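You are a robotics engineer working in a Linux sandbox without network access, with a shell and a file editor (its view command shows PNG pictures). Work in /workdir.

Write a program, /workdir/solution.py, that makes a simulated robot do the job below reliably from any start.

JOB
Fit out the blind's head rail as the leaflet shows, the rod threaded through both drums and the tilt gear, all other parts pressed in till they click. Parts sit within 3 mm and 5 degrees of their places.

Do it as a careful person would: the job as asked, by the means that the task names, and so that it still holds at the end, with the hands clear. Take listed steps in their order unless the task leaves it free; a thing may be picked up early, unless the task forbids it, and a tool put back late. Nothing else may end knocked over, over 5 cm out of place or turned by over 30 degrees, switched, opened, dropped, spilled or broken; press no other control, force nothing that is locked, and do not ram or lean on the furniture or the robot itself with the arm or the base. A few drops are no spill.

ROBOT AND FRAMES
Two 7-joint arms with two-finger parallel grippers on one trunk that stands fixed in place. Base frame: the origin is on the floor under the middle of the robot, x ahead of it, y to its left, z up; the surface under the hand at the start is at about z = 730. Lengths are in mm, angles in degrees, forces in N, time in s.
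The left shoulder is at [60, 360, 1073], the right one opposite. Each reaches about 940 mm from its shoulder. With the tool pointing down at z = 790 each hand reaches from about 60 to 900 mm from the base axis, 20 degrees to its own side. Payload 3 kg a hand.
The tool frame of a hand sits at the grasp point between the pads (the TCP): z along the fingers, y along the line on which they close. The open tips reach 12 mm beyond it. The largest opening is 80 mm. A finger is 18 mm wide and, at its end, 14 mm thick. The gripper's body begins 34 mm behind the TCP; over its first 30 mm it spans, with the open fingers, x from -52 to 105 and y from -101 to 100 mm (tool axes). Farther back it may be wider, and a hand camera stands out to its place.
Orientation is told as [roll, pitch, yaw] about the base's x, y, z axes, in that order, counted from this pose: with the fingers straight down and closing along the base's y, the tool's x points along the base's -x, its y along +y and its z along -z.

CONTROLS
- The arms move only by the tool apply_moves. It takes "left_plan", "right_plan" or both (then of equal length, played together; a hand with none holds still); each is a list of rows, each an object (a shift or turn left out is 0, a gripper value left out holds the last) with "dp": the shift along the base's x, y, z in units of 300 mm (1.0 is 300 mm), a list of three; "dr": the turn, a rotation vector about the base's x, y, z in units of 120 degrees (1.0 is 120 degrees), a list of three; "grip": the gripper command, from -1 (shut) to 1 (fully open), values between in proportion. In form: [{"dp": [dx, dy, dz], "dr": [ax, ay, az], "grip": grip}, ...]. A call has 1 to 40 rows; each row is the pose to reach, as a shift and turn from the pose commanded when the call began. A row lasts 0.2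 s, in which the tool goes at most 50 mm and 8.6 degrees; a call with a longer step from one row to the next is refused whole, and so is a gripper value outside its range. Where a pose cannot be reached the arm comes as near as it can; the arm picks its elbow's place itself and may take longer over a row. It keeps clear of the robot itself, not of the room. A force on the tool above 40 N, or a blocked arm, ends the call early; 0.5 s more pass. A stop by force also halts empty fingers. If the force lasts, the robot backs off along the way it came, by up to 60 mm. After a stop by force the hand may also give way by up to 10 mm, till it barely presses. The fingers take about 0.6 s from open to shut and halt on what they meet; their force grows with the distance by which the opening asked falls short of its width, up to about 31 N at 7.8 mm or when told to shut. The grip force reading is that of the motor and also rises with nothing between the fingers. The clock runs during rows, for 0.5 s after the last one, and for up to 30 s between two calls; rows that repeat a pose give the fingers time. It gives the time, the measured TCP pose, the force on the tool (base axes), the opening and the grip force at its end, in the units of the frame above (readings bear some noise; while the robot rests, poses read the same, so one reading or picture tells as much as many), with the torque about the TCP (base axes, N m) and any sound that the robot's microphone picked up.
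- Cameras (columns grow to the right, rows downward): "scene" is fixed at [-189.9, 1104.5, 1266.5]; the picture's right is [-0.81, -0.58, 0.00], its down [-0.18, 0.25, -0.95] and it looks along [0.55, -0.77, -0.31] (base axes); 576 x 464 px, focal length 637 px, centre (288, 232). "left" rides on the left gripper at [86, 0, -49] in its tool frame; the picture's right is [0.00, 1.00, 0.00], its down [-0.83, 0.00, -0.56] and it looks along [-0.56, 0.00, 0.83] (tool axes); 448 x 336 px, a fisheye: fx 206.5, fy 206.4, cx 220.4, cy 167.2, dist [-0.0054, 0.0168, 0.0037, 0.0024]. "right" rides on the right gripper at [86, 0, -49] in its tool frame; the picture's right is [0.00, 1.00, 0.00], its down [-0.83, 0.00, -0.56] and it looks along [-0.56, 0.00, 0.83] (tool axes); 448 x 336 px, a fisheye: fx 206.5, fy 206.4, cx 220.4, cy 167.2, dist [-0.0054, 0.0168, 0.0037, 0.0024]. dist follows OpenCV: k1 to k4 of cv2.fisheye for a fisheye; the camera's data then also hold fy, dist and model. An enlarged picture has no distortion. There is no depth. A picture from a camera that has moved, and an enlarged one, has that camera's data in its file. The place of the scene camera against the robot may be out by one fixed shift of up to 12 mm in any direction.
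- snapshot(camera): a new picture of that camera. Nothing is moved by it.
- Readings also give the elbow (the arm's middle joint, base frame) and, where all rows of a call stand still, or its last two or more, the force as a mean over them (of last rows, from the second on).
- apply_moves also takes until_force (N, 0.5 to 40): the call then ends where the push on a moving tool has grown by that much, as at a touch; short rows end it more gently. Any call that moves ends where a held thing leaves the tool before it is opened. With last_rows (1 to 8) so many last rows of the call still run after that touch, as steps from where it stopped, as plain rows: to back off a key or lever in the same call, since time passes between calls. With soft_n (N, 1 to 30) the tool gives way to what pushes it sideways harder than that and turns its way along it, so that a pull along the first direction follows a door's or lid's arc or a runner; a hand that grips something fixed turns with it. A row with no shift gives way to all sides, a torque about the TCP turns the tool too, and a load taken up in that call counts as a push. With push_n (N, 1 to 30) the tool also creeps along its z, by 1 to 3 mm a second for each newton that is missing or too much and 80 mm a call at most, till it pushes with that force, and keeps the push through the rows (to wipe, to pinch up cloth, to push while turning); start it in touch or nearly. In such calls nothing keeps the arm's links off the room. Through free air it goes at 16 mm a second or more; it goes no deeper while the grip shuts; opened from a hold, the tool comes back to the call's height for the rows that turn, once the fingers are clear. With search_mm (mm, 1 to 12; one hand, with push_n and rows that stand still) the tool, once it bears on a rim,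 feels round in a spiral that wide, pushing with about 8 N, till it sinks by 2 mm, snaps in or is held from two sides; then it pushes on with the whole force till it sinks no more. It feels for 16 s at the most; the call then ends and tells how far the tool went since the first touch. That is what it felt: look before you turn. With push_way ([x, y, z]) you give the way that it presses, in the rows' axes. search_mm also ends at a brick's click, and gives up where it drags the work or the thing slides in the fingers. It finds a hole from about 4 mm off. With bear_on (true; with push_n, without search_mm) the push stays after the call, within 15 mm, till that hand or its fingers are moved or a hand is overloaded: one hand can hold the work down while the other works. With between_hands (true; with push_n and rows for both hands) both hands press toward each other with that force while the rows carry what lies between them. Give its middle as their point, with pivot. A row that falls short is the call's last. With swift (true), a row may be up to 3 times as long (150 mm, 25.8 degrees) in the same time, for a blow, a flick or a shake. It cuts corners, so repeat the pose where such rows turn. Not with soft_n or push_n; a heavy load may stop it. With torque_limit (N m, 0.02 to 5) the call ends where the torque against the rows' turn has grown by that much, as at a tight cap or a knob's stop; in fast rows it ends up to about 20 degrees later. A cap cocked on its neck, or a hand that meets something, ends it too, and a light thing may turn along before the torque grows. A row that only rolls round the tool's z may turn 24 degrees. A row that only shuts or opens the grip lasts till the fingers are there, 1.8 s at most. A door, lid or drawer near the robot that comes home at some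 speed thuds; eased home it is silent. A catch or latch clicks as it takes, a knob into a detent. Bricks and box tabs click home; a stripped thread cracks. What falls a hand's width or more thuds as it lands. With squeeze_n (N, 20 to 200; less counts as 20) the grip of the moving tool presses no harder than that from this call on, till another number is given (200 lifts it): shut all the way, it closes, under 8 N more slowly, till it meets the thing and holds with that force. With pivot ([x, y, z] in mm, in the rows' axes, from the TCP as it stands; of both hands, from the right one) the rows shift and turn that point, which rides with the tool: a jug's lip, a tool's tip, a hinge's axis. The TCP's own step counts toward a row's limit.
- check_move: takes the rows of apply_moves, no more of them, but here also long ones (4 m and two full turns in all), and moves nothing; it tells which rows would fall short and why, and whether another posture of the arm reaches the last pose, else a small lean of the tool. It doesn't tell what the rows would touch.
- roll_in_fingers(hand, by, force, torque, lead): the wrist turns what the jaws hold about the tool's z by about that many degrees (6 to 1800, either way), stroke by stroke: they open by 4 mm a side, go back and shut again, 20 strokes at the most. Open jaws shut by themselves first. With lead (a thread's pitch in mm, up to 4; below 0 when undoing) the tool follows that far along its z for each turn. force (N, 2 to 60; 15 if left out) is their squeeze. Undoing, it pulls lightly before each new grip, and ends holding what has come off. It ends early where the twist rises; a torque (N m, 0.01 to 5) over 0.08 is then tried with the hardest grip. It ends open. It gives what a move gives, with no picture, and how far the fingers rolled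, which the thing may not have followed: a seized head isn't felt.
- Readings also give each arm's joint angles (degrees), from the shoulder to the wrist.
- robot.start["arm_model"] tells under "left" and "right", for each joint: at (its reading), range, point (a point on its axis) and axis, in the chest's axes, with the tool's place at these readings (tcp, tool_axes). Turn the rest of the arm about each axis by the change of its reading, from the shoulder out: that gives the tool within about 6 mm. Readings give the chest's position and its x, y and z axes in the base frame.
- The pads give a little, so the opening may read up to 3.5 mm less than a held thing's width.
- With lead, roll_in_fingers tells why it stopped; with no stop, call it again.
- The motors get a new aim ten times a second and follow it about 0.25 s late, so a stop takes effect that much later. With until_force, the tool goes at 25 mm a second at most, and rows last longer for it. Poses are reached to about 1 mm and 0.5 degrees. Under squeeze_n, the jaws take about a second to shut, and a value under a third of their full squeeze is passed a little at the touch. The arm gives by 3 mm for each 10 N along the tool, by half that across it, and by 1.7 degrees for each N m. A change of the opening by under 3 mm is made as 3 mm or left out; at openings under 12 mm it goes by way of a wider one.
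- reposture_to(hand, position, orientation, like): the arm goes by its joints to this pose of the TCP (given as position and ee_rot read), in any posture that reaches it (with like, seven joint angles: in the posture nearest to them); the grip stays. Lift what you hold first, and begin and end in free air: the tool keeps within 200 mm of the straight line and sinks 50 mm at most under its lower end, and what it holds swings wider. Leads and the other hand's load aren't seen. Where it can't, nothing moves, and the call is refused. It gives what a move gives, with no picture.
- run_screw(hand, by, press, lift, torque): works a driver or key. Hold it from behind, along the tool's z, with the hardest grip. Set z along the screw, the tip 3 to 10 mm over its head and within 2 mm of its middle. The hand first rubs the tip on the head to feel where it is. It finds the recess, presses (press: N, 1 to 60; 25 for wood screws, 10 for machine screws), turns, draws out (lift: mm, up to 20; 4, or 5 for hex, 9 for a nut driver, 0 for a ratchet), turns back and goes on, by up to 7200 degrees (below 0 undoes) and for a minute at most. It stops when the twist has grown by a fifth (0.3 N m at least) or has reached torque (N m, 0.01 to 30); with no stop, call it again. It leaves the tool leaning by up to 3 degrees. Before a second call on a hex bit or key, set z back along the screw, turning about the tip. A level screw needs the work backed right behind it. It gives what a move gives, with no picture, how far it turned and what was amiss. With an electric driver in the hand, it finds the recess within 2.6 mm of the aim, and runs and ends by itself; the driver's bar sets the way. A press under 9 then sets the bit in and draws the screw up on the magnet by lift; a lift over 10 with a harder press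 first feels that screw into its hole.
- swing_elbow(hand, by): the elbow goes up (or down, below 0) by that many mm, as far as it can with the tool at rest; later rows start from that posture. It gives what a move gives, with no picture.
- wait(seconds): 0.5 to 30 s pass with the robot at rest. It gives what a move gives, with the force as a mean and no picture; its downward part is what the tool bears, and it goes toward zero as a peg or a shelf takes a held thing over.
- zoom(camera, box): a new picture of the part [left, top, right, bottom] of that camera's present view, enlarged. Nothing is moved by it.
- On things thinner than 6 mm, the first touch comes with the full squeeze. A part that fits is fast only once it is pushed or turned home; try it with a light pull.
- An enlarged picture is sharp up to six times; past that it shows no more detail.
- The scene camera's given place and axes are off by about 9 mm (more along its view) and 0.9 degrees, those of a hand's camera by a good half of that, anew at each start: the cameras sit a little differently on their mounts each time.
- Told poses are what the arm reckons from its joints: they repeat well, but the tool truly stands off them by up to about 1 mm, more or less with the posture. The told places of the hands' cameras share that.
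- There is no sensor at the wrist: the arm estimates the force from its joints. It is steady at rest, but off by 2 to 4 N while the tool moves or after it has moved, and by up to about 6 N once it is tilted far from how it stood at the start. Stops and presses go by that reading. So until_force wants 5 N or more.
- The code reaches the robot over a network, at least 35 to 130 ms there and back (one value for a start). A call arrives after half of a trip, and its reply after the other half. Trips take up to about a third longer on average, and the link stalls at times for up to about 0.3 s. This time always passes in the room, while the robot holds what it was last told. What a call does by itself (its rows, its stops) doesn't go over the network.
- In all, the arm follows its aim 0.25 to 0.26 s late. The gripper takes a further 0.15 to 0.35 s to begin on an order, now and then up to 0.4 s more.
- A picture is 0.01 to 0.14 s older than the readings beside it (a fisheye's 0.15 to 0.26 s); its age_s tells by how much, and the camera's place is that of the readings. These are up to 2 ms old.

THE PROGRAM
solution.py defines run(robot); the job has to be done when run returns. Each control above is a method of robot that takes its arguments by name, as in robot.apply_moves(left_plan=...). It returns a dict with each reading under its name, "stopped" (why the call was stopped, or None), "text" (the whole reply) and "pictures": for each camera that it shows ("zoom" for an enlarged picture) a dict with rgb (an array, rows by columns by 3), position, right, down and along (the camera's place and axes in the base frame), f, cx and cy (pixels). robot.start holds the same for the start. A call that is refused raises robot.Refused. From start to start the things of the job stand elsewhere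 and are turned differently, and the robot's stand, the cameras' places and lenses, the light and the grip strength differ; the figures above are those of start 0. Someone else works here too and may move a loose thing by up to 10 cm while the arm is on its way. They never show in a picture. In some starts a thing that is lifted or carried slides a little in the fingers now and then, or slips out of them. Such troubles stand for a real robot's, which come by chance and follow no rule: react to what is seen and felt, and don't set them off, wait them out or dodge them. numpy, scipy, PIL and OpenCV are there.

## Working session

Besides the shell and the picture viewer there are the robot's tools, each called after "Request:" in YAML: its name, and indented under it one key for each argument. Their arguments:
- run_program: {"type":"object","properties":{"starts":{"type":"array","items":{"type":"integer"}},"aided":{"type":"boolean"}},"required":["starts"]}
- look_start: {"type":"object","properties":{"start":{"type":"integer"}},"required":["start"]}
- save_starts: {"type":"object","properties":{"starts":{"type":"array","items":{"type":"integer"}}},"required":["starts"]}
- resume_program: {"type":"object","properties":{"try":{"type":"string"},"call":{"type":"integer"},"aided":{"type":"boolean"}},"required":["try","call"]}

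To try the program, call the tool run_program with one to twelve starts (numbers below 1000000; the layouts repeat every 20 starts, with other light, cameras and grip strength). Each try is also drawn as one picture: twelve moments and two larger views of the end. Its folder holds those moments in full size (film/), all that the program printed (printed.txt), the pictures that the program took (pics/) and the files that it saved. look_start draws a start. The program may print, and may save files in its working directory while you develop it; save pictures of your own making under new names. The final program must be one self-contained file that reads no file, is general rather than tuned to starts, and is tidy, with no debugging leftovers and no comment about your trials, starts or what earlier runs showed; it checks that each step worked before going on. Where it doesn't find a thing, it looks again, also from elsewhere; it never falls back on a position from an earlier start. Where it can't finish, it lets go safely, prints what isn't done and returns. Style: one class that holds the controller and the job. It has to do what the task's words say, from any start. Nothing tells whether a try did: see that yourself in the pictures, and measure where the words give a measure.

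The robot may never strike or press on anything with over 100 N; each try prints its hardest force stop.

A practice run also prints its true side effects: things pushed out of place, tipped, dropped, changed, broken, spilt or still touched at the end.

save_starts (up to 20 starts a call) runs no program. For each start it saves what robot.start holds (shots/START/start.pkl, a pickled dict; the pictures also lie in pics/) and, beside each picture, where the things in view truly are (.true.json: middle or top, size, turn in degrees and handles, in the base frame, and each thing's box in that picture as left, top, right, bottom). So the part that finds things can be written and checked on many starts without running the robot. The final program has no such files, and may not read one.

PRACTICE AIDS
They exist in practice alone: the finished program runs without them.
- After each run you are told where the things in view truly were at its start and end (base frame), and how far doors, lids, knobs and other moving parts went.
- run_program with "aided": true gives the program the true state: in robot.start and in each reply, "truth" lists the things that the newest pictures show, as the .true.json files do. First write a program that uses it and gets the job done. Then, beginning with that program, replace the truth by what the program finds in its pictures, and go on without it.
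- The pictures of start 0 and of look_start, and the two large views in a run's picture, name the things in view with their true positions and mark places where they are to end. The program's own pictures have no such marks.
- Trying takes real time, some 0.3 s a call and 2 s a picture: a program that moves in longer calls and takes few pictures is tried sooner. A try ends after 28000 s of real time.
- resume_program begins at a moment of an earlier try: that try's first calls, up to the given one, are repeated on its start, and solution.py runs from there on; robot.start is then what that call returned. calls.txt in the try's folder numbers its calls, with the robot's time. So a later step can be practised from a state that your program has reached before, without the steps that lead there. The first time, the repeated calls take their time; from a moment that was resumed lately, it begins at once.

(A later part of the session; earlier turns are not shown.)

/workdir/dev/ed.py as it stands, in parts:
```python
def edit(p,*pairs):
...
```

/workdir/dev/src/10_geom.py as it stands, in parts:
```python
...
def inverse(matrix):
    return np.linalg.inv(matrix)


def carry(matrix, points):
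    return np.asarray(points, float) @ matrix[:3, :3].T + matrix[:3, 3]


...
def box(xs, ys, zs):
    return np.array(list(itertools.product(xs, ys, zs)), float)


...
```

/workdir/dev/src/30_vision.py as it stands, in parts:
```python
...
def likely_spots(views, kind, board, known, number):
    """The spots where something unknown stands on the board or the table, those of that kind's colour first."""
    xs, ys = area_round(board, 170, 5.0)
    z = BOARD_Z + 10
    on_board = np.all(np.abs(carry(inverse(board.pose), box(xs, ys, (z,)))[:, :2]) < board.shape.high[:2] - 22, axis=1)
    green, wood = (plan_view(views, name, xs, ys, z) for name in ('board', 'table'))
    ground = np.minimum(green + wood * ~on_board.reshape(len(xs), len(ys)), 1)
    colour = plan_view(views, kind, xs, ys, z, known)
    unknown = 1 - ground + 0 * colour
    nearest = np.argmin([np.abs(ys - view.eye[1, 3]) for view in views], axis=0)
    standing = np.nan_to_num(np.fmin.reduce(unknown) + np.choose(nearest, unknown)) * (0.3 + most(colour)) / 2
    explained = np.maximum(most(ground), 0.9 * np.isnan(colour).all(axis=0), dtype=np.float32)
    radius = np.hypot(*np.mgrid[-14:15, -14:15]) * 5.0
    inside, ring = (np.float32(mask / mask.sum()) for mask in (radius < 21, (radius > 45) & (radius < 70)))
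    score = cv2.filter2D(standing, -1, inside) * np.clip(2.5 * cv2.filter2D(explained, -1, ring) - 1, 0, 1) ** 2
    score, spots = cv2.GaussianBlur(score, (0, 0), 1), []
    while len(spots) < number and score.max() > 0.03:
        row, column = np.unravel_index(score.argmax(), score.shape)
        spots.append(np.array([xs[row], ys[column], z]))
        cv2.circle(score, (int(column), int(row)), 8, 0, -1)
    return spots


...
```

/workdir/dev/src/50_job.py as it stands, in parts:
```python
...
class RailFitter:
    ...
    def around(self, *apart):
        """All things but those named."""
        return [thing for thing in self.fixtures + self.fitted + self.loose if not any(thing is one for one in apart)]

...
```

```bash
cd /workdir && cat dev/src/50_job.py
```

```text
# ---------------------------------------------------------------- the controller and the job

class RailFitter:
    """Finds the parts and fits them into the rail in the leaflet's order."""

    def __init__(self, robot):
        self.robot = robot
        self.readings = robot.start
        self.clicks = 0
        self.mounts = {hand: np.eye(4) for hand in HANDS}
        self.casts = {hand: np.zeros(2) for hand in HANDS}
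        self.lenses = {}
        self.board = self.rail = self.rests = None
        self.fixtures, self.loose, self.fitted = [], [], []
        self.held = self.lost = None
        self.steps = list(STEPS)
        self.mishaps = 0

    # ---- moving

    def tool(self, hand):
        turn = Rotation.from_euler('xyz', self.readings[f'{hand}_ee_rot'], degrees=True).as_rotvec(degrees=True)
        return pose(self.readings[f'{hand}_position'], turn) @ DOWN

    def opening(self, hand):
        return self.readings[f'{hand}_opening']

    def play(self, plans, **options):
        """Plays rows on one or both arms; tells whether they ran to their end."""
        count = max(len(rows) for rows in plans.values())
        plans = {f'{hand}_plan': rows + rows[-1:] * (count - len(rows)) for hand, rows in plans.items()}
        self.readings = self.robot.apply_moves(**plans, **options)
        heard = [line for line in self.readings['text'].splitlines() if line.startswith('heard')]
        self.clicks += any('snap' in line or 'click' in line for line in heard)
        return not self.readings['stopped'] and 'out of reach' not in self.readings['text']

    def follow(self, ways, step=45.0, opening=None, **options):
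        """Moves each hand through its poses, straight from one to the next; tells whether all arrived."""
        pending = {}
        for hand, targets in ways.items():
            pending[hand] = []
            for first, last in zip([self.tool(hand), *targets], targets):
                pending[hand] += poses_between(hand, first, last, step) + [last]
        grip = {} if opening is None else {'grip': min(opening / 40 - 1, 1.0)}
        while pending:
            plans = {hand: [{**row_to(self.tool(hand), place), **grip} for place in places[:40]] for hand, places in pending.items()}
            if not self.play(plans, **options):
                return False
            pending = {hand: places[40:] for hand, places in pending.items() if places[40:]}
        return True

    def move(self, hand, *targets, **options):
        """A move through free air, which has to succeed."""
        if self.follow({hand: list(targets)}, **options):
            return
        if self.readings['stopped'] or length(self.tool(hand)[:3, 3] - targets[-1][:3, 3]) > 2:
            raise RuntimeError(f'the {hand} hand was stopped: {self.readings["stopped"] or "out of reach"}')

    def trim(self, hand, target):
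        """Takes out what a move has left of its error."""
        for _ in range(3):
            error = inverse(self.tool(hand)) @ target
            if length(error[:3, 3]) < 0.35 and length(turn_of(error)) < 0.2:
                return
            self.move(hand, target)

    def set_opening(self, hand, opening):
        for _ in range(2):
            self.play({hand: [{'grip': min(opening / 40 - 1, 1.0)}] * 2})
            if opening == 0 or abs(self.opening(hand) - opening) < 2:
                return

    def raised(self, tool):
        """The pose straight over this one at which the hand and its load clear all that is on the board."""
        things = gripper(tool, 80) + [make_thing(SHAPES['camera'], tool)]
        if self.held:
            things.append(make_thing(self.held.part.shape, tool @ self.held.pose))
        lowest = min(carry(thing.pose, thing.shape.corners)[:, 2].min() for thing in things)
        return shifted(tool, (0, 0, max(CLEAR_Z - lowest, 0)))

    def route(self, hand, first, last):
        """Poses that lead over all things from first to last, round the leaflet if need be."""
        ends = [self.raised(first), self.raised(last)]
        for retreat in (0, 60, 130):
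            corners = [shifted(end, (-retreat, 0, retreat / 2)) for end in ends] if retreat else ends
            way = [self.raised(place) for place in poses_between(hand, *corners, 90, 32)]
            tall = [thing for thing in self.fixtures if thing.name == 'leaflet']
            if all(room_for(hand, place, 80, tall) > 10 for place in way[:-1]):
                break
        lift = max(0.0, *(high[2, 3] - low[2, 3] for high, low in zip(way, poses_between(hand, *corners, 90, 32))))
        way = [ends[0], *(shifted(corner, (0, 0, lift)) for corner in corners), ends[1], last]
        return [place for before, place in zip([first, *way], way) if not np.allclose(before, place, atol=1e-3)] or [last]

    def travel(self, hand, target, **options):
        self.park(HANDS[1 - HANDS.index(hand)])
        self.move(hand, *self.route(hand, self.tool(hand), target), **options)

    def park(self, hand):
        if length(self.tool(hand)[:3, 3] - PARKED[hand][:3, 3]) > 20 and not (self.held and self.held.hand == hand):
            self.move(hand, *self.route(hand, self.tool(hand), PARKED[hand]))

    def unwind(self, hand):
        """Brings an arm whose shoulder or forearm has wound up back to its plain posture."""
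        joints = self.readings[f'{hand}_joint angles']
        if max(abs(joints[0]), abs(joints[2]), abs(joints[4])) > 90:
            self.park(hand)
            with contextlib.suppress(self.robot.Refused):
                self.readings = self.robot.reposture_to(
                    hand=hand, position=PARKED[hand][:3, 3].tolist(), orientation=[0, 0, 0], like=PARKED_JOINTS)

    def reaches(self, hand, targets):
        """Whether the arm can go to these poses in turn, each by way of the raised one."""
        self.park(HANDS[1 - HANDS.index(hand)])
        way = [self.tool(hand)]
        for target in targets:
            for corner in (self.raised(way[-1]), self.raised(target), target):
                way += poses_between(hand, way[-1], corner, 400, 45)
        try:
            reply = self.robot.check_move(**{f'{hand}_plan': [row_to(way[0], place) for place in way[1:41]]})
        except self.robot.Refused:
            return False
        return 'every row is in reach' in reply['text']

    # ---- looking

    def view_of(self, hand, picture):
        """A picture with its camera's true pose, and the hand's own fingers as what may hide things."""
        eye, tool = pose(picture['position']), self.tool(hand)
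        eye[:3, :3] = Rotation.from_matrix(np.transpose([picture[axis] for axis in ('right', 'down', 'along')])).as_matrix()
        rgb = np.asarray(picture['rgb'], np.uint8)
        return SimpleNamespace(
            rgb=rgb, tensor=edge_tensor(rgb), cast=self.casts[hand], colours={}, tool=tool,
            eye=tool @ self.mounts[hand] @ inverse(tool) @ eye, lens=picture.get('dist'),
            centre=np.array([picture['cx'], picture['cy']]) - 0.5, focal=(picture['f'], picture.get('fy', picture['f'])),
            blinds=[thing for each in HANDS for thing in gripper(self.tool(each), self.opening(each))])

    def snapshot(self, hand):
        self.lenses[hand] = self.view_of(hand, self.robot.snapshot(camera=hand)['pictures'][hand])
        return self.lenses[hand]

    def aimed(self, hand):
        """A hand's last wide view, moved to where its camera is now."""
        wide = self.lenses[hand]
        return SimpleNamespace(**{**vars(wide), 'eye': self.tool(hand) @ inverse(wide.tool) @ wide.eye})

    def sees(self, hand, point):
        return in_frame(self.aimed(hand), project(self.aimed(hand), [point])[0], 8)

    def zoom(self, hand, point, radius):
        """An enlarged view of what lies within the radius round the point."""
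        wide = self.aimed(hand)
        size = np.array(wide.rgb.shape[1::-1])
        half = np.clip(wide.focal[0] * np.arctan(radius / length(point - wide.eye[:3, 3])), 38, 160)
        pixel = np.clip(project(wide, [point])[0], half, size - half)
        frame = [int(value) for value in (*(pixel - half), *(pixel + half))]
        return self.view_of(hand, self.robot.zoom(camera=hand, box=frame)['pictures']['zoom'])

    def around(self, *apart):
        """All things but those named."""
        return [thing for thing in self.fixtures + self.fitted + self.loose if not any(thing is one for one in apart)]

    # ---- getting to know the cameras and the work place

    def overview(self, middle, dip=76):
        """Wide views of both hands from high over the board."""
        ways = {}
        for hand, aside in (('left', 270), ('right', -130)):
            eye = carry(middle, (10, aside, 385))
            ways[hand] = self.route(hand, self.tool(hand), viewing(eye, 0, heading(middle[:, 0]), dip))
        if not self.follow(ways, opening=80):
            raise RuntimeError('the hands did not get over the board')
        return [self.snapshot(hand) for hand in HANDS]

    def find_board(self):
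        """Finds the board, and the cameras' places on their mounts from their own finger pads."""
        views = []
        for middle in ((420, -50), (540, -110), (420, 70)):
            for hand, view in zip(HANDS, self.overview(pose((*middle, BOARD_Z)), 80)):
                self.casts[hand] = cast_of(view)
                self.mounts[hand] = self.pads_error(view) @ self.mounts[hand]
                views.append(self.snapshot(hand))
            place = board_from(views)
            if place is not None:
                break
        else:
            raise RuntimeError('the work board is not in sight')
        place = refine(SHAPES['board'], place, views, (8, 8, 0, 0, 0, 1), reaches=(14, 10, 6, 4))
        self.board = make_thing(SHAPES['board'], place, 'board')
        self.rail = make_thing(SHAPES['rail'], place @ pose(RAIL_ON_BOARD), 'rail')
        self.rests = make_thing(SHAPES['rests'], place, 'rests')
        self.fixtures = [self.board, self.rail, self.rests, make_thing(SHAPES['table'], np.eye(4), 'table')]

    @staticmethod
    def pads_error(view):
        """The camera's shift that explains where it sees the open finger pads."""
        view = SimpleNamespace(**{**vars(view), 'blinds': []})
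        ray = -CAMERA_AT / length(CAMERA_AT)
        shifts = shift_grid(18, 0.7) @ [np.cross(ray, (0, 1, 0)), (0, 1, 0), ray] @ view.tool[:3, :3].T
        places = [view.tool @ pose(depth * ray) for depth in range(-17, 18, 2)]
        places = search(SHAPES['pads'], places, shifts, [view], kind='gear', cell=0.7, keep=5)
        place, score = best_fit(SHAPES['pads'], places, [view], (5, 5, 5, 0, 0, 0), reaches=(2, 1.5, 1))
        return pose(-(inverse(view.tool) @ place)[:3, 3]) if score > 0.4 else np.eye(4)

    def calibrate(self, hand):
        """Measures a camera's mount from its finger pads and from four views of the rail; gives the rail's pose."""
        rail, shape = self.rail.pose, self.rail.shape
        aim = np.array([0, 120.0 * SIDE[hand], 8])
        bearing = heading(carry(rail, aim) - shoulder(hand))
        views = []
        for turn, dip in ((0, 88), (70 * SIDE[hand], 60), (0, 52), (-90 * SIDE[hand], 60)):
            self.travel(hand, viewing(carry(rail, aim), 215, bearing + turn, dip))
            views.append(self.zoom(hand, carry(self.tool(hand), (-25, 0, 80)), 125))

        def seen(index):
            tool, own = views[index].tool, slice(10 + 6 * index, 16 + 6 * index)
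            return lambda n: (tool @ inverse(mount_error(n[own]) @ mount_error(n)) @ inverse(tool)
                              @ rail @ pose(n[6:9], (0, 0, n[9])))

        spread = np.array([0.8] * 3 + [0.4] * 3 + [8, 8, 0.5, 1] + ([0.4] * 3 + [0.1] * 3) * len(views))
        marks, slopes, offsets = aim + box((0,), (-60, 60), (0,)), [], []
        for index, view in enumerate(views):
            places = search(shape, [rail @ pose((0, y, 0)) for y in range(-16, 17, 2)],
                            np.outer(np.arange(-14, 15), rail[:3, 0]), [view], view.blinds, cell=1.0, keep=6)
            place, score = best_fit(shape, places, [view], (3, 3, 1, 0.2, 0.2, 1), reaches=(2.5, 1.5, 1))
            if score > 0.5:
                before = project(view, carry(rail, marks))
                offsets += list((project(view, carry(place, marks)) - before).ravel())
                slopes += list(np.transpose([(project(view, carry(seen(index)(step), marks)) - before).ravel() * 100
                                             for step in np.eye(len(spread)) / 100]))
        if len(offsets) < 8:
            raise RuntimeError('the rail does not show where its jig is')
        slopes = np.array(slopes)
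        start = np.linalg.solve(slopes.T @ slopes + np.diag(0.4 / spread ** 2), slopes.T @ offsets)
        sightings = [(shape, view, seen(index), view.blinds) for index, view in enumerate(views)]
        sightings += [(SHAPES['pads'], view, lambda n, tool=view.tool: tool @ inverse(mount_error(n)), []) for view in views]
        numbers = fit_edges(sightings, spread, (2.5, 2, 1.5, 1, 1), start)
        self.mounts[hand] = mount_error(numbers) @ self.mounts[hand]
        return rail @ pose(numbers[6:9], (0, 0, numbers[9]))

    def prepare(self):
        self.find_board()
        rails = [self.calibrate(hand) for hand in HANDS]
        ends = [carry(rail, (0, 120 * SIDE[hand], 0)) for hand, rail in zip(HANDS, rails)]
        self.rail.pose = pose((*np.mean(ends, axis=0)[:2], BOARD_Z), (0, 0, heading(ends[0] - ends[1]) - 90))
        self.board.pose = self.rests.pose = self.rail.pose @ inverse(pose(RAIL_ON_BOARD))

    def forget(self, part):
        self.loose = [thing for thing in self.loose if thing is not part]

    def missing(self):
        """The kinds of the parts that are still to be fitted and whose places aren't known."""
        return Counter(kind for kind, _ in self.steps) - Counter(part.name for part in self.loose)

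    def survey(self, needed):
        """Finds the leaflet and the loose parts, looking again from elsewhere while the needed kind is missing."""
        for shift, dip, groups in (((0, 0, 0), 76, 3), ((-60, 90, -40), 70, 4), ((60, -110, -40), 90, 4)):
            views = self.overview(self.board.pose @ pose(shift), dip)
            if not any(thing.name == 'leaflet' for thing in self.fixtures):
                place, clearness = leaflet_from(views, self.board)
                if clearness > 0.6:
                    self.fixtures.append(make_thing(SHAPES['leaflet'], place, 'leaflet'))
            self.loose = [part for part in self.loose if colour_share(part.name, part.pose, views, self.around(part)) > 0.3]
            close_ups = {}
            for kind in sorted(self.missing(), key=SEARCH_ORDER.index):
                self.loose += self.find_rod(views) if kind == 'rod' else self.find(kind, views, close_ups, groups)
            if not self.missing() or (groups > 3 and needed not in self.missing()):
                break

    def find_rod(self, views):
        known = [thing for thing in self.around(self.rail) if thing.name not in ('board', 'table')]
        place = rod_from(views, self.board, known)
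        if place is None:
            return []
        return [make_thing(SHAPES['rod'], refine(SHAPES['rod'], place, views, (5, 0, 0, 0, 0, 2), known, (8, 5, 4)), 'rod')]

    def find(self, kind, views, close_ups, groups):
        """The missing parts of a kind, from close-ups of the likely spots in the wide views."""
        count, found = self.missing()[kind], []
        known = [thing for thing in self.around(self.rests) if thing.name not in ('board', 'table')]
        spots = [(spot, groups) for spot in likely_spots(views, kind, self.board, known, count + 3)]
        if self.lost and self.lost.name == kind:
            x, y, _ = carry(inverse(self.rail.pose), middle_of(self.lost))
            in_rail = [(carry(self.rail.pose, (0, y + step, 10)), 4) for step in (0, 50, -50) if abs(x) < 70]
            spots = spots[:1] + in_rail + spots[1:]
        for spot, tried in spots:
            near = next((key for key in close_ups if length(spot - key) < 15), tuple(spot))
            if near not in close_ups:
                close_ups[near] = [self.zoom(hand, spot, 72) for hand in HANDS if self.sees(hand, spot)]
            place, score = identify(kind, spot, close_ups[near], self.around(), tried)
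            if score > 0.6:
                found.append((score, make_thing(SHAPES[kind], settle(kind, place, close_ups[near], self.around()), kind)))
                found.sort(key=lambda pair: -pair[0])
                found = [pair for k, pair in enumerate(found)
                         if all(length(middle_of(pair[1]) - middle_of(other)) > 20 for _, other in found[:k])]
            if sum(score > SURE for score, _ in found) >= count:
                break
        return [part for _, part in found[:count]]
```

```bash
cd /workdir && head -c 29000 dev/src/60_steps.py
```

```text
    def register(self, view, point):
        """Moves a view's camera so that the rail and the parts in it show where they belong; gives that move."""
        things = [self.rail, *self.fitted]
        centre = shifted(self.rail.pose, point - self.rail.pose[:3, 3])
        others = [*view.blinds, *self.loose, *([self.load()] if self.held else [])]

        def moved(numbers):
            return centre @ pose(numbers[:3], numbers[3:]) @ inverse(centre)

        sightings = [(thing.shape, view, lambda n, place=thing.pose: moved(n) @ place,
                      others + [other for other in things if other is not thing]) for thing in things]
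        move = inverse(moved(fit_edges(sightings, (1.5, 1.5, 0.6, 0.15, 0.15, 0.25), (3, 2, 1.5, 1, 1))))
        view.eye = move @ view.eye
        view.blinds = [make_thing(thing.shape, move @ thing.pose) for thing in view.blinds]
        return move

    # ---- taking and letting go

    def load(self):
        """The held part where it is now."""
        return make_thing(self.held.part.shape, self.tool(self.held.hand) @ self.held.pose, self.held.part.name)

    def choose(self, ways):
        """The first of these transfers that the arm can make; None if there is none."""
        for way in itertools.islice(ways, 16):
            if self.reaches(way.hand, [way.part.pose @ way.grip.pose, way.goal @ way.grip.pose]):
                return way
        return None

    def confirm(self, hand, part):
        """Looks from close by whether the part still lies where it was found, and corrects its pose."""
        view, others = self.zoom(hand, middle_of(part), 60), self.around(part)
        places = [part.pose] + search(part.shape, [part.pose], shift_grid(14, 1), [view], others, part.name, cell=1.0)
        place, score = best_fit(part.shape, places, [view], (1.5,) * 3 + (2,) * 3, others)
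        if score < max(0.64 - 0.08 * self.mishaps, 0.45):
            self.forget(part)
            raise RuntimeError('it is no longer where it was found')
        part.pose = settle(part.name, place, [view], others)

    def close_on(self, hand, part, grip):
        """Shuts the fingers; tells whether they then hold the part."""
        self.set_opening(hand, 0)
        if max(grip.width - 6, 3) < self.opening(hand) < grip.width + 2.5:
            self.forget(part)
            self.held = SimpleNamespace(hand=hand, part=part, pose=inverse(grip.pose), width=grip.width)
        return self.held is not None

    def grasp(self, hand, part, grip, opening):
        """Lowers a hand that waits over the part and closes it on it."""
        take = part.pose @ grip.pose
        self.follow({hand: [take @ pose((0, 0, -APPROACH)), take]}, until_force=GUARD)
        if length(self.tool(hand)[:3, 3] - take[:3, 3]) > 2.5 or not self.close_on(hand, part, grip):
            self.forget(part)
            self.withdraw(hand, opening)
            raise RuntimeError('the fingers did not get hold of it')

    def pick(self, way):
        hand, part = way.hand, way.part
        self.travel(hand, self.raised(part.pose @ way.grip.pose @ pose((0, 0, -APPROACH))), opening=way.opening)
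        self.confirm(hand, part)
        if room_for(hand, part.pose @ way.grip.pose, way.opening, self.around()) < 0.5:
            raise RuntimeError('there is no room to take it')
        self.grasp(hand, part, way.grip, way.opening)
        self.move(hand, self.raised(self.tool(hand)))

    def withdraw(self, hand, opening):
        """Opens a hand and draws it back along its fingers."""
        self.set_opening(hand, opening)
        self.held = None
        back = self.tool(hand) @ pose((0, 0, -APPROACH))
        self.move(hand, back, self.raised(back), step=25)

    def look_in_hand(self, against=None):
        """Measures how the part sits in the fingers; against a point of the rail, if one is given."""
        hand, name, shape = self.held.hand, self.held.part.name, self.held.part.shape
        view = self.zoom(hand, middle_of(self.load()), 55 if against is None else 75)
        place = self.load().pose if against is None else self.register(view, against) @ self.load().pose
        closing = np.arange(3) == np.abs(self.held.pose[1, :3]).argmax()
        firm = (*np.where(closing, 0.6, 1.0), *np.where(closing, 0.5, 0.2))
        slack = (*np.where(closing, 0.6, 4.0), *np.where(closing, 5.0, 0.3))
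        fit, score = best_fit(shape, [place], [view], firm, reaches=(4, 3, 2, 1))
        places = [place]
        if score < SURE:
            turned = [place @ pose(shape.middle, closing * angle) @ pose(-shape.middle) for angle in range(-40, 41, 4)]
            turned = [shifted(one, depth * view.eye[:3, 2]) for one in turned for depth in (-8, 0, 8)]
            shifts = np.outer(np.arange(-18, 18.5), np.cross(view.eye[:3, 2], view.tool[:3, 1]))
            places += search(shape, turned, shifts, [view], view.blinds, name, cell=1.0)
        slid, better = best_fit(shape, places, [view], slack, reaches=(4, 3, 2, 1))
        if better > score + 0.05:
            fit, score = slid, better
        if score < 0.45:
            raise RuntimeError('it does not show between the fingers')
        self.held.pose = inverse(self.tool(hand)) @ (rolled_upright(shape, fit) if name in ROUND and closing[1] else fit)

    def put_down(self, goal, look=True):
        """Lays the held part down in that pose."""
        hand, part = self.held.hand, self.held.part
        self.travel(hand, self.raised(goal @ inverse(self.held.pose)))
        if look:
            self.look_in_hand()
        put = goal @ inverse(self.held.pose)
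        self.move(hand, self.raised(put))
        self.follow({hand: [shifted(put, (0, 0, 4))]}, until_force=GUARD)
        if not self.readings['stopped']:
            self.follow({hand: [shifted(put, (0, 0, -1.5))]}, step=2, until_force=GUARD)
        part.pose = goal
        self.loose.append(part)
        self.withdraw(hand, self.held.width + RELEASE + 3)

    def rearrange(self, part, near):
        """Moves a part to a free spot, standing if that can be done in one go; tells whether it could."""
        others = self.around(part)
        spots = free_spots(self.board, others, near)
        for turn in better_turns(part):
            way = self.choose(transfers(part, turning_grips(part, turn), stands_on(part.shape, turn, spots), others))
            if way:
                self.pick(way)
                self.put_down(way.goal)
                return True
        return False

    def free_hand(self):
        """Lets go of what is still held after a mishap: back where it came from, a threaded rod where it is."""
        hand, load = self.held.hand, self.load()
        self.set_opening(hand, 0)
        if load.name == 'rod' and self.is_threaded(load):
            self.loose.append(load)
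            self.withdraw(hand, 15)
        elif self.opening(hand) > 3:
            self.put_down(self.held.part.pose, look=False)
        else:
            self.lost = load
            self.withdraw(hand, 0)

    # ---- fitting parts

    def place_in_rail(self, kind, y):
        lift = {'drum': ROD_HEIGHT - SHAPES['drum'].middle[2], 'rod': ROD_HEIGHT}.get(kind, 0)
        return self.rail.pose @ pose((0, y, FLOOR + lift))

    def press(self, hand):
        """Presses straight down, slowly, till the hand bears firmly."""
        borne = max(self.readings[f'{hand}_wrist_force'][2], 0)
        self.follow({hand: [shifted(self.tool(hand), (0, 0, -18))]}, step=1.0, until_force=max(PRESS - borne, GUARD))

    def seat(self, goal):
        """Presses the held part into its place in the rail and lets go of it."""
        hand, part, width = self.held.hand, self.held.part, self.held.width
        for _ in range(3):
            self.travel(hand, self.raised(goal @ inverse(self.held.pose)))
            self.look_in_hand(against=goal[:3, 3])
            put = goal @ inverse(self.held.pose)
            if room_for(hand, put, width + RELEASE, self.around()) < -1:
                raise RuntimeError('it has slid too far in the fingers')
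            self.trim(hand, shifted(put, (0, 0, OVER_RAIL_Z - goal[2, 3])))
            self.follow({hand: [shifted(put, (0, 0, 4))]}, until_force=GUARD)
            if self.opening(hand) < width - 6:
                raise RuntimeError('it has slipped out of the fingers')
            if self.tool(hand)[2, 3] < put[2, 3] + 8:
                break
        else:
            raise RuntimeError('it does not go into the rail')
        self.press(hand)
        self.withdraw(hand, width + RELEASE)

    def misfit(self, hand, part):
        """How far a part is seen from its place in the rail: 1 is the most that may pass."""
        view = self.zoom(hand, middle_of(part), 75)
        self.register(view, middle_of(part))
        others = self.around(part)
        places = [shifted(part.pose, (0, 0, rise)) for rise in (0, 4, 8)]
        place, score = best_fit(part.shape, places, [view], (0.5, 0.5, 3, 2, 2 * (part.name not in ROUND), 1), others, (3, 2, 1, 1))
        if score < 0.45 or colour_share(part.name, place, [view], others) < 0.2:
            return np.inf
        return max(length(carry(place, part.shape.middle) - middle_of(part)) / 2.5,
                   length(turn_of(inverse(part.pose) @ place)) / 4)

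    def push_home(self, hand, part):
        """Presses on a part in the rail with the shut fingertips."""
        top = FLOOR if part.name == 'cradle' else part.shape.high[2]
        tools = [part.pose @ pose((0, 0, top + 12), (0, 0, yaw)) @ DOWN for yaw in (0, 90, 180, 270)]
        raised = [shifted(tool, (0, 0, 3)) for tool in tools]
        tool = min(raised, key=lambda one: effort(hand, one) - 2 * min(room_for(hand, one, 0, self.around()), 2))
        self.travel(hand, self.raised(tool), opening=0)
        self.follow({hand: [tool]}, until_force=GUARD)
        self.press(hand)
        self.withdraw(hand, 0)

    def loose_part(self, kind):
        """The loose part of that kind that lies farthest to the left, where the rail is filled first."""
        if kind in self.missing():
            self.survey(kind)
        parts = [thing for thing in self.loose if thing.name == kind]
        if not parts:
            raise RuntimeError('it is not in sight')
        return max(parts, key=lambda part: part.pose[1, 3])

    def fit(self, kind, y):
        """Fits a part, first standing it up or clearing the way to it if need be."""
        goal = self.place_in_rail(kind, y)
        for _ in range(5):
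            part = self.loose_part(kind)
            for hand in HANDS:
                self.unwind(hand)
            goals = [(goal, 0), (goal @ pose(turn=(0, 0, 180)), 0)]
            way = self.choose(transfers(part, seating_grips(kind), goals, self.around(part)))
            if way:
                break
            nearest = sorted(self.loose, key=lambda thing: length(middle_of(thing) - middle_of(part)))[:3]
            if not any(self.rearrange(thing, goal[:3, 3]) for thing in nearest if thing.name != 'rod'):
                raise RuntimeError('it lies where no hand can take it')
        else:
            raise RuntimeError('it could not be stood up')
        self.pick(way)
        clicks = self.clicks
        self.seat(way.goal)
        part = make_thing(part.shape, way.goal, kind)
        misfit = self.misfit(way.hand, part)
        if self.clicks == clicks and misfit < np.inf and (misfit > 1 or kind != 'drum'):
            self.push_home(way.hand, part)
            misfit = self.misfit(way.hand, part)
        if self.clicks == clicks and misfit > 1:
            self.lost = part
            raise RuntimeError('it is not home')
        self.fitted.append(part)

    # ---- threading the rod

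    def tip_of(self, rod):
        """The rod's leading end: off the line of the drums in x and z, and along the rail in y."""
        return carry(inverse(self.place_in_rail('rod', 0)) @ rod.pose, (0, ROD_HALF, 0))

    def is_threaded(self, rod):
        """Whether the rod runs into the first drum."""
        x, y, z = carry(inverse(rod.pose) @ self.place_in_rail('rod', DRUM_MOUTHS[0]), (0, 0, 0))
        return np.hypot(x, z) < 6 and abs(y) < ROD_HALF - 2

    def measure_rod(self, rod, y):
        """Corrects the loose rod's pose from the side and from over that y of it, where the right hand then waits."""
        others, spot = self.around(rod), carry(rod.pose, (0, y, 0))
        self.travel('right', viewing(carry(rod.pose, (0, -70, 0)), 200, heading(rod.pose[:, 0]), 58), opening=80)
        side, rear = self.zoom('right', spot, 110), self.zoom('right', carry(rod.pose, (0, -ROD_HALF, 0)), 70)
        self.travel('right', self.raised(rod.pose @ rod_grip(y).pose @ pose((0, 0, -APPROACH))), opening=30)
        views = [side, rear, self.zoom('right', carry(rod.pose, (0, y - 40, 0)), 110)]
        moves = box(range(-12, 13, 3), (0,), range(-21, 40, 3))
        turns = [pose(turn=(pitch, 0, yaw)) for pitch in np.arange(-9, 10, 1.5) for yaw in (-3, -1.5, 0, 1.5, 3)]
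        place = rod_on_colour([rod.pose @ pose(move) @ turn for move in moves for turn in turns], views)
        place = refine(rod.shape, place, views, (4, 0, 4, 2, 0, 2), others, (5, 3, 2, 1), slack=0.4)
        if agreement(rod.shape, place, views, others) < 0.45:
            self.forget(rod)
            raise RuntimeError('it is no longer where it was found')
        rod.pose = place @ pose((0, rod_end(rear, place, -1), 0))

    def take_rod(self):
        """Grips the rod with the right hand: a little behind its middle, or farther back once it is in both drums."""
        rod = self.loose_part('rod')
        if rod.pose[:3, 1] @ self.rail.pose[:3, 1] < 0:
            rod.pose = rod.pose @ pose(turn=(0, 0, 180))
        y = LAST_GRIP_Y if self.is_threaded(rod) and self.tip_of(rod)[1] > DRUM_MOUTHS[1] + 15 else FIRST_GRIP_Y
        self.unwind('right')
        self.measure_rod(rod, y)
        options = [(rod.pose @ pose(turn=(0, roll, 0)), rod_grip(y, ROD_GRIP_HEIGHT + lift), opening)
                   for lift in (0, 1.5, 3) for roll in (0, 15, 30, -15, -30) for opening in (24, 15)]
        rooms = [min(room_for('right', place @ grip.pose, opening, self.around(rod)), 1.5) for place, grip, opening in options]
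        if max(rooms) < 0:
            raise RuntimeError('there is no room to take it')
        rod.pose, grip, opening = options[int(np.argmax(rooms))]
        self.move('right', self.raised(rod.pose @ grip.pose @ pose((0, 0, -APPROACH))), opening=opening)
        self.grasp('right', rod, grip, opening)

    def rod_tool(self, tip, rise=0.0):
        """The right hand's pose that holds the rod on the line of the drums, its leading end at that y of the rail."""
        return shifted(self.place_in_rail('rod', tip - ROD_HALF), (0, 0, rise)) @ inverse(self.held.pose)

    def carry_rod(self, tip, rise=0.0):
        """Moves the held rod gently; tells whether it got there."""
        arrived = self.follow({'right': [self.rod_tool(tip, rise)]}, step=5, until_force=GUARD)
        if self.opening('right') < 3 or 'left the' in (self.readings['stopped'] or ''):
            raise RuntimeError('it has slipped out of the fingers')
        return arrived

    def watch_rod(self, tip):
        """Puts the left camera where it sees that y of the rail from the side, well away from the right arm."""
        eye = self.place_in_rail('rod', tip) @ pose((150, 150, 205))
        self.move('left', *self.route('left', self.tool('left'), viewing(eye[:3, 3], 0, heading(eye[:, 0]), 95)), opening=80)

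    def sight_rod(self):
        """Measures the held rod against the rail, from behind and from the side."""
        rod, tool = self.load(), self.tool('right')
        points = {'right': carry(tool, (-25, 0, 20)), 'left': carry(rod.pose, (0, ROD_HALF - 30, 0))}
        views = [self.zoom(hand, point, 85) for hand, point in points.items()]
        moves = [self.register(view, point) for view, point in zip(views, points.values())]
        places = [moves[0] @ tool @ pose(turn=(0, pivot, 0)) @ self.held.pose for pivot in np.arange(-15, 15.1, 0.25)]
        place = rod_on_colour(places, views[1:])
        place = place @ pose((0, rod_end(views[1], place, 1), 0))
        place = refine(rod.shape, place, views, (1, 2, 1, 1, 0, 1), self.around(), (4, 3, 2, 1, 1), slack=0.2)
        if min(agreement(rod.shape, place, [view], self.around()) for view in views) < 0.35:
            raise RuntimeError('it does not show where it is held')
        self.held.pose = inverse(tool) @ place

    def enter_drum(self, mouth):
        """Aims the rod's end at a drum's mouth and feeds it in."""
        self.watch_rod(mouth - 20)
        for _ in range(4):
            for _ in range(3):
                self.carry_rod(mouth - 20)
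                self.sight_rod()
                if length(self.tip_of(self.load())[::2]) < 1.5:
                    break
            self.carry_rod(mouth - 8)
            if self.carry_rod(mouth + 27):
                return
        self.carry_rod(mouth - 20)
        raise RuntimeError('it does not go into the drum')

    def regrip_rod(self):
        """Slides the fingers back along the threaded rod and grips it there."""
        rod, grip = self.load(), rod_grip(LAST_GRIP_Y)
        rod.pose = self.place_in_rail('rod', self.tip_of(rod)[1] - ROD_HALF)
        self.set_opening('right', 15)
        self.held = None
        self.loose.append(rod)
        if not self.follow({'right': [rod.pose @ grip.pose]}, until_force=GUARD) or not self.close_on('right', rod, grip):
            self.withdraw('right', 15)
            raise RuntimeError('the fingers did not get hold of it again')

    def push_rod_home(self):
        """Pushes the rod on through the gear till its rear end shows at its place."""
        self.carry_rod(ROD_HALF - 8)
        for _ in range(4):
            tool, rod = self.tool('right'), self.load()
            rear = carry(rod.pose, (0, 15 - ROD_HALF, 0))
            view = self.zoom('right', rear, 70)
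            self.register(view, rear)
            place = self.place_in_rail('rod', self.tip_of(rod)[1] - ROD_HALF)
            place = refine(rod.shape, place @ pose((0, rod_end(view, place, -1), 0)), [view], (1, 2, 0.3, 0, 0, 0), self.around(), (2, 1, 1))
            along = (inverse(rod.pose) @ place)[1, 3]
            self.held.pose = inverse(tool) @ rod.pose @ pose((0, along, 0))
            if abs(self.tip_of(self.load())[1] - ROD_HALF) < 1:
                return
            self.carry_rod(ROD_HALF)
        raise RuntimeError('it does not go home')

    def thread_rod(self):
        """Feeds the rod in from the lock's end, through both drums and the gear, in two strokes."""
        self.take_rod()
        if not self.is_threaded(self.load()):
            self.move('right', *self.route('right', self.tool('right'), self.rod_tool(DRUM_MOUTHS[0] - 20, 45)))
            self.watch_rod(DRUM_MOUTHS[0] - 20)
            self.sight_rod()
            self.carry_rod(DRUM_MOUTHS[0] - 20, rise=30)
            self.enter_drum(DRUM_MOUTHS[0])
        if self.tip_of(self.load())[1] < DRUM_MOUTHS[1] + 15:
            self.enter_drum(DRUM_MOUTHS[1])
            self.park('left')
            self.regrip_rod()
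        self.push_rod_home()
        self.withdraw('right', 15)
        self.fitted.append(make_thing(SHAPES['rod'], self.place_in_rail('rod', 0), 'rod'))

    # ---- the job

    def do_step(self, kind, y):
        """Does one step of the leaflet, starting it over after a mishap."""
        for self.mishaps in range(7):
            try:
                if self.held:
                    self.free_hand()
                return self.thread_rod() if kind == 'rod' else self.fit(kind, y)
            except RuntimeError as trouble:
                print(f'{NAMES[kind]}: {trouble}')
        raise RuntimeError(f'the {NAMES[kind]} could not be fitted')

    def inspect(self):
        """Looks over the fitted rail and presses home what stands proud; gives the parts that stay out of place."""
        faults = []
        for hand in HANDS:
            look = viewing(carry(self.rail.pose, (0, 110 * SIDE[hand], 20)), 230, heading(self.rail.pose[:, 0]), 70)
            for part in self.fitted:
                if (carry(inverse(self.rail.pose), middle_of(part))[1] > 50) == (hand == 'left'):
                    if length(self.tool(hand)[:3, 3] - look[:3, 3]) > 5:
                        self.travel(hand, look, opening=80)
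                    misfit = self.misfit(hand, part)
                    if 1 < misfit < np.inf and part.name not in ROUND:
                        self.push_home(hand, part)
                        misfit = self.misfit(hand, part)
                    if misfit > 1:
                        faults.append(part.name)
        return faults

    def clear_hands(self):
        """Lets go of anything still held, on the board if nothing better works, and parks both hands."""
        if self.held:
            with contextlib.suppress(RuntimeError, self.robot.Refused):
                self.free_hand()
        with contextlib.suppress(RuntimeError, self.robot.Refused):
            if self.held:
                hand = self.held.hand
                self.follow({hand: [shifted(self.tool(hand), (0, 0, -150))]}, until_force=GUARD)
                self.withdraw(hand, self.held.width + RELEASE)
            for hand in HANDS:
                self.park(hand)

    def work(self):
        faults = []
        try:
            self.prepare()
            while self.steps:
                self.do_step(*self.steps[0])
                self.steps.pop(0)
            faults = self.inspect()
        except (RuntimeError, self.robot.Refused) as trouble:
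            print(f'Stopped: {trouble}')
        self.clear_hands()
        undone = [NAMES[kind] for kind in faults + [kind for kind, _ in self.steps]]
        print('Not done: ' + ', '.join(undone) if undone else 'The head rail is fitted out.')


def run(robot):
    RailFitter(robot).work()
```

```bash
cd /workdir && cat dev/build.py dev/rec.py dev/run_job.py dev/lg.sh dev/ed.py dev/rl.py dev/t9.py; ls runs | tail -20; nproc
```

```text
import glob,sys
src=''.join(open(f).read() for f in sorted(glob.glob('/workdir/dev/src/*.py')))
open('/workdir/dev/sol.py','w').write(src.rstrip()+'\n')
if len(sys.argv)>1:
    extra=''.join(open(f).read() for f in sys.argv[1:] if f!='clean')
    open('/workdir/solution.py','w').write(src.rstrip()+'\n'+extra)


# ---- development recorder
import pickle as _pk, time as _tm
_LIMIT = 1000
class _Rec:
    def __init__(s, robot):
        s._r = robot; s.start = robot.start; s.Refused = robot.Refused; s.log = []; s.f = open('log.txt', 'w'); s.t0 = _tm.time()
        s._keep('start', {}, robot.start); s.truth = {}; s.t = 0
    def _keep(s, name, kw, o):
        o = dict(o); P = {}
        for k, p in (o.get('pictures') or {}).items():
            p = dict(p); p['rgb'] = cv2.imencode('.png', np.asarray(p['rgb'], np.uint8))[1]; P[k] = p
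        o['pictures'] = P
        s.log.append((name, kw, o))
    def say(s, *a):
        s.f.write(f'[{len(s.log) - 1}] ' + ' '.join(map(str, a)) + '\n'); s.f.flush()
    def __getattr__(s, name):
        def call(**kw):
            if s.t > _LIMIT: raise TimeoutError('practice time is over')
            try: o = getattr(s._r, name)(**kw)
            except s.Refused as e:
                s.log.append((name, kw, dict(refused=str(e)))); s.say('REFUSED', name, str(e)[:300]); raise
            s._keep(name, kw, o)
            if name == 'reposture_to': s.say('  reposture', kw['hand'], o[kw['hand'] + '_joint angles'], o['stopped'])
            if name in ('apply_moves', 'wait'):
                s.t = o['t']
                ex = [l for l in o['text'].split('\n') if l.startswith('heard') or 'out of reach' in l]
                for h in ('left', 'right'):
                    if h + '_plan' in kw:
                        op = {k: v for k, v in kw.items() if not k.endswith('_plan')}
                        s.say(f"  t{o['t']} {h[0].upper()} n{len(kw[h + '_plan'])} p{o[h + '_position']} r{o[h + '_ee_rot']} F{o[h + '_wrist_force']} o{o[h + '_opening']}", op or '', ex or '', (o['stopped'] or '').replace('the force on the tool', 'force')[:110])
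            elif name == 'check_move': s.say('  check', o['text'][:400].replace('\n', ' | '))
            return o
        return call
    def dump(s):
        _pk.dump(s.log, open('calls.pkl', 'wb')); s.say('real', round(_tm.time() - s.t0), 'sim', s.t)
def _fmt(x):
    if isinstance(x, np.ndarray) and x.shape == (4, 4): return f'<{x[:3, 3].round(1).tolist()} {turn_of(x).round(1).tolist()}>'
    if isinstance(x, np.ndarray): return str(x.round(2).tolist()) if x.size < 12 else '[..]'
    if isinstance(x, (float, np.floating)): return f'{x:.2f}'
    if isinstance(x, (list, tuple)): return '(' + ', '.join(_fmt(i) for i in x) + ')' if len(x) < 8 else '(..)'
    if isinstance(x, SimpleNamespace):
        if hasattr(x, 'rgb'): return 'view'
        if hasattr(x, 'planes'): return next(k for k, v in SHAPES.items() if v is x)
        return '{' + ' '.join(f'{k}={_fmt(v)}' for k, v in vars(x).items() if k not in ('views', 'shape', 'part', 'goal')) + '}'
    if isinstance(x, dict): return '{..}'
    return str(x)
def _trace(rec, holder, names, nargs=2):
    for n in names:
        f = holder.get(n) if isinstance(holder, dict) else getattr(holder, n, None)
        if f is None: continue
        def w(*a, _f=f, _n=n, **k):
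            t = _tm.process_time()
            try: r = _f(*a, **k)
            except RuntimeError as e:
                rec.say(_n, 'RAISED', e); raise
            rec.say(_n, *[_fmt(x) for x in a[:nargs]], '->', _fmt(r), f'{_tm.process_time() - t:.1f}s')
            return r
        if isinstance(holder, dict): holder[n] = w
        else: setattr(holder, n, w)
def _state(job):
    th = lambda L: [(t.name, t.pose) for t in L]
    lens = {h: {k: v for k, v in vars(w).items() if k in ('eye', 'tool', 'lens', 'centre', 'focal')} for h, w in job.lenses.items()}
    return dict(mounts=job.mounts, casts=job.casts, things=[(t.name, t.pose, 0) for t in job.fixtures], loose=th(job.loose), fitted=th(job.fitted), steps=list(job.steps), lenses=lens)
def _restore(job, st):
    mk = lambda L: [make_thing(SHAPES[t[0]], np.array(t[1]), t[0]) for t in L]
    job.mounts, job.casts, job.steps = st['mounts'], st['casts'], st['steps']
    job.fixtures, job.loose, job.fitted = mk(st['things']), mk(st['loose']), mk(st['fitted'])
    job.board, job.rail, job.rests = job.fixtures[:3]
    job.lenses = {h: SimpleNamespace(rgb=np.zeros((336, 448, 3), np.uint8), **w) for h, w in st['lenses'].items()}
    job.prepare = lambda: None
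    if st.get('readings'): job.readings = st['readings']
def run(robot):
    import builtins, traceback
    rec = _Rec(robot); job = RailFitter(rec); states = {}
    if '_RESUME' in globals(): _restore(job, _pk.loads(_RESUME))
    def say(*a): builtins.print(*a); rec.say('PRINT', *a)
    globals()['print'] = say
    _trace(rec, globals(), ['identify'], 2); _trace(rec, globals(), ['likely_spots', 'best_fit', 'rod_end', 'leaflet_from', 'rod_from'], 0)
    _trace(rec, job, ['calibrate', 'register', 'misfit', 'choose', 'confirm', 'push_home', 'rearrange', 'free_hand', 'take_rod', 'inspect'], 0)
    look = job.look_in_hand
    def look2(**k):
        before = job.held.pose; look(**k); rec.say('in hand', job.held.part.name, 'moved by', _fmt(pose(-job.held.part.shape.middle) @ inverse(before) @ job.held.pose @ pose(job.held.part.shape.middle)))
    job.look_in_hand = look2
    sight = job.sight_rod
    def sight2():
        sight(); rec.say('sight_rod tip', _fmt(job.tip_of(job.load())), 'held', _fmt(inverse(job.held.pose)))
    job.sight_rod = sight2
    survey = job.survey
    def survey2(kinds):
        survey(kinds)
        for t in job.loose: rec.say('FOUND', t.name, _fmt(middle_of(t)), _fmt(turn_of(t.pose)), _fmt(getattr(t, 'score', 0)))
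    job.survey = survey2
    step = job.do_step
    def step2(kind, y):
        states[len(rec.log) - 1] = _pk.loads(_pk.dumps({**_state(job), 'readings': {k: v for k, v in job.readings.items() if k not in ('pictures', 'truth')}}))
        rec.say('STEP', kind, y)
        if globals().get('_STOP') == kind: raise RuntimeError('practice ends here')
        return step(kind, y)
    job.do_step = step2
    try: job.work()
    except Exception as e: rec.say(traceback.format_exc()); builtins.print('CRASH', repr(e)[:200])
    finally:
        _pk.dump({**_state(job), 'states': states}, open('state.pkl', 'wb')); rec.dump()
#!/bin/bash
# usage: lg.sh run from to [pattern]
awk -v a=$2 -v b=$3 '{n=substr($1,2,length($1)-2)+0; if (n>=a && n<=b) print}' /workdir/runs/$1/log.txt | grep -v 'check every row' | grep -E "${4:-.}" | sed -e "s/{'until_force': \([0-9]*\).0}/uf\1/" -e 's/, /,/g' -e 's/  */ /g' | cut -c1-${W:-200}
def edit(p,*pairs):
    p='/workdir/dev/src/'+p; s=open(p).read()
    for a,b in pairs:
        if isinstance(a,tuple):
            i=s.index(a[0]); j=s.index(a[1],i) if a[1] else len(s); s=s[:i]+b+s[j:]
        else:
            assert s.count(a)==1,(p,a,s.count(a)); s=s.replace(a,b)
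    open(p,'w').write(s)
"""Load a recorded run and rebuild its views."""
import sys; sys.path.insert(0,'/workdir/dev')
import pickle, numpy as np, cv2
from sol import *
from ld import mont
def calls(run):
    L=pickle.load(open(f'/workdir/runs/{run}/calls.pkl','rb'))
    for n,k,o in L:
        for p in (o.get('pictures') or {}).values():
            p['rgb']=cv2.imdecode(p['rgb'],1)
    return L
class Fake:
    def __init__(s,start): s.start=start
def views(run):
    L=calls(run); st=pickle.load(open(f'/workdir/runs/{run}/state.pkl','rb'))
    job=RailFitter(Fake(L[0][2])); job.mounts=st['mounts']; job.casts=st['casts']
    V={}
    for i,(n,k,o) in enumerate(L):
        if n=='apply_moves' and 'refused' not in o: job.readings=o
        if n in('snapshot','zoom') and 'refused' not in o:
            V[i]=job.view_of(k['camera'],o['pictures'][k['camera'] if n=='snapshot' else 'zoom']); V[i].hand=k['camera']; V[i].kind=n
    return V,st,L
def draw(view,things,s=1,others=()):
    im=cv2.resize(view.rgb,None,fx=s,fy=s,interpolation=cv2.INTER_CUBIC)
    for t in things:
        _,px,n,w=outline(t.shape,t.pose,view,[*view.blinds,*others])
        for p,ww in zip(px,w):
            cv2.circle(im,tuple(np.round(((p+.5)*s-.5)*16).astype(int)),16,(255,0,255) if ww==1 else (0,255,255),-1,cv2.LINE_AA,4)
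    return im
def label(im,t):
    im=im.copy(); cv2.putText(im,str(t),(4,16),0,0.55,(255,0,0),2); return im
from rl import *
import time,sys
for run,(a,b) in (('009_start7',(25,26)),('009_start16',(25,26)),('011_start1',(25,26)),('011_start2',(25,26))):
    V,st,L=views(run)
    fx=[make_thing(SHAPES[n],p,n) for n,p,_ in st['things'] if n in('board','rail','rests','table','leaflet')]
    known=[t for t in fx if t.name in('rail','leaflet')]
    if 'states' in st:
        s2=list(st['states'].values())[1]; parts=s2['loose']
    else: parts=[(n,p) for n,p,_ in st['things']]
    print(run,'rod',rod_from([V[a],V[b]],fx[0],[t for t in fx if t.name in('rests','leaflet')])[:3,3].round(1))
    for k in SEARCH_ORDER:
        if k!='rod': print(k,[s[:2].round().astype(int).tolist() for s in likely_spots([V[a],V[b]],k,fx[0],known,5)])
        known+=[make_thing(SHAPES[n],p,n) for n,p in parts if n==k and p[0,3]<750]
        print('   ',[round(colour_share(k,p,[V[a],V[b]]),2) for n,p in parts if n==k])
008_start1
008_start10
008_start13
008_start14
008_start16
008_start17
008_start18
008_start3
008_start4
008_start5
008_start7
008_start9
009_start16
009_start7
010_start0
010_start1
010_start2
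010_start5
011_start1
011_start2
2
```

```bash
cd /workdir/dev && python3 - <<'E'
from ed import edit
edit('30_vision.py',
("""    on_board = np.all(np.abs(carry(inverse(board.pose), box(xs, ys, (z,)))[:, :2]) < board.shape.high[:2] - 22, axis=1)
""","""    beyond = np.abs(carry(inverse(board.pose), box(xs, ys, (z,)))[:, :2]) - board.shape.high[:2]
    beyond = beyond.max(axis=1).reshape(len(xs), len(ys))
"""),
("wood * ~on_board.reshape(len(xs), len(ys))","wood * (beyond > -22)"),
("    score, spots = cv2.GaussianBlur(score, (0, 0), 1), []\n    while len(spots) < number and score.max() > 0.03:",
 "    score, spots = cv2.GaussianBlur(score / (1 + np.maximum(beyond / 60, 0) ** 2), (0, 0), 1), []\n    while len(spots) < number and score.max() > 0.015:"))
edit('50_job.py',("self.around(part)) > 0.3]","self.around(part)) > 0.2]"),("count + 3)]","count + 4)]"))
E
cd /workdir && python3 dev/build.py dev/rec.py dev/run_job.py && cd dev && python3 t9.py
```

```text
009_start7 rod [ 643.6 -134.2  763. ]
    [0.78]
brace [[549, -110], [519, -35], [634, -485], [549, -355], [549, -270]]
    [0.82]
lock [[469, -365], [319, -310], [549, -355], [549, -270], [519, -35]]
    [0.59]
drum [[549, -275], [549, -365], [629, 210], [634, -485], [489, -35]]
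    [0.76, 0.67]
gear [[589, 275], [704, 80], [529, -35], [319, 130], [319, -220]]
    [0.41]
plug [[634, -485], [519, -35], [634, 210], [319, 185], [669, -505]]
    [0.86]
cradle [[519, -35], [589, 275], [634, 210], [319, 155], [319, -220]]
    [0.41, 0.75]
009_start16 rod [593.4  15.3 763. ]
    [0.82]
brace [[498, 42], [483, 107], [583, -333], [498, -203], [498, -118]]
    [0.87]
lock [[403, -173], [543, 432], [273, -173], [498, -203], [498, -118]]
    [0.77]
drum [[498, -123], [498, -213], [583, 362], [583, -333], [428, 27]]
    [0.91, 0.75]
gear [[548, 447], [643, 257], [493, 102], [458, 122], [258, 142]]
    [0.35]
plug [[583, -333], [483, 107], [583, 362], [618, -353], [268, 317]]
    [0.82, 0.99]
cradle [[483, 107], [548, 457], [268, 317], [268, 237], [268, -118]]
    [0.42, 0.84]
011_start1 rod [592.3  14.9 763. ]
    [0.84]
brace [[500, 39], [480, 114], [585, -336], [500, -206], [575, 304]]
    [0.88]
lock [[420, -216], [500, -206], [495, -121], [275, -166], [475, 109]]
    []
drum [[495, -121], [495, -211], [585, -336], [430, 244], [430, 34]]
    [0.88, 0.78]
gear [[575, 309], [545, 424], [475, 109], [575, 354], [265, 224]]
    [0.46]
plug [[585, -336], [475, 109], [585, 364], [270, 319], [255, -441]]
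    [0.59, 0.92]
cradle [[475, 109], [545, 424], [270, 229], [270, 319], [265, -291]]
    [0.73, 0.73]
011_start2 rod [541.  -87.8 763. ]
    [0.76]
brace [[446, -57], [431, 183], [471, 98], [536, -432], [451, -302]]
    [0.87]
lock [[371, -332], [601, 243], [451, -302], [446, -222], [366, -372]]
    []
drum [[446, -222], [446, -312], [531, 263], [536, -432], [376, 8]]
    [0.7, 0.54]
gear [[431, 183], [596, 248], [471, 98], [531, -432], [371, -337]]
    [0.28]
plug [[536, -432], [471, 98], [531, 258], [556, -467], [431, 183]]
    [0.92, 0.74]
cradle [[471, 98], [431, 183], [216, 208], [371, -337], [216, -392]]
    [0.78, 0.86]
```

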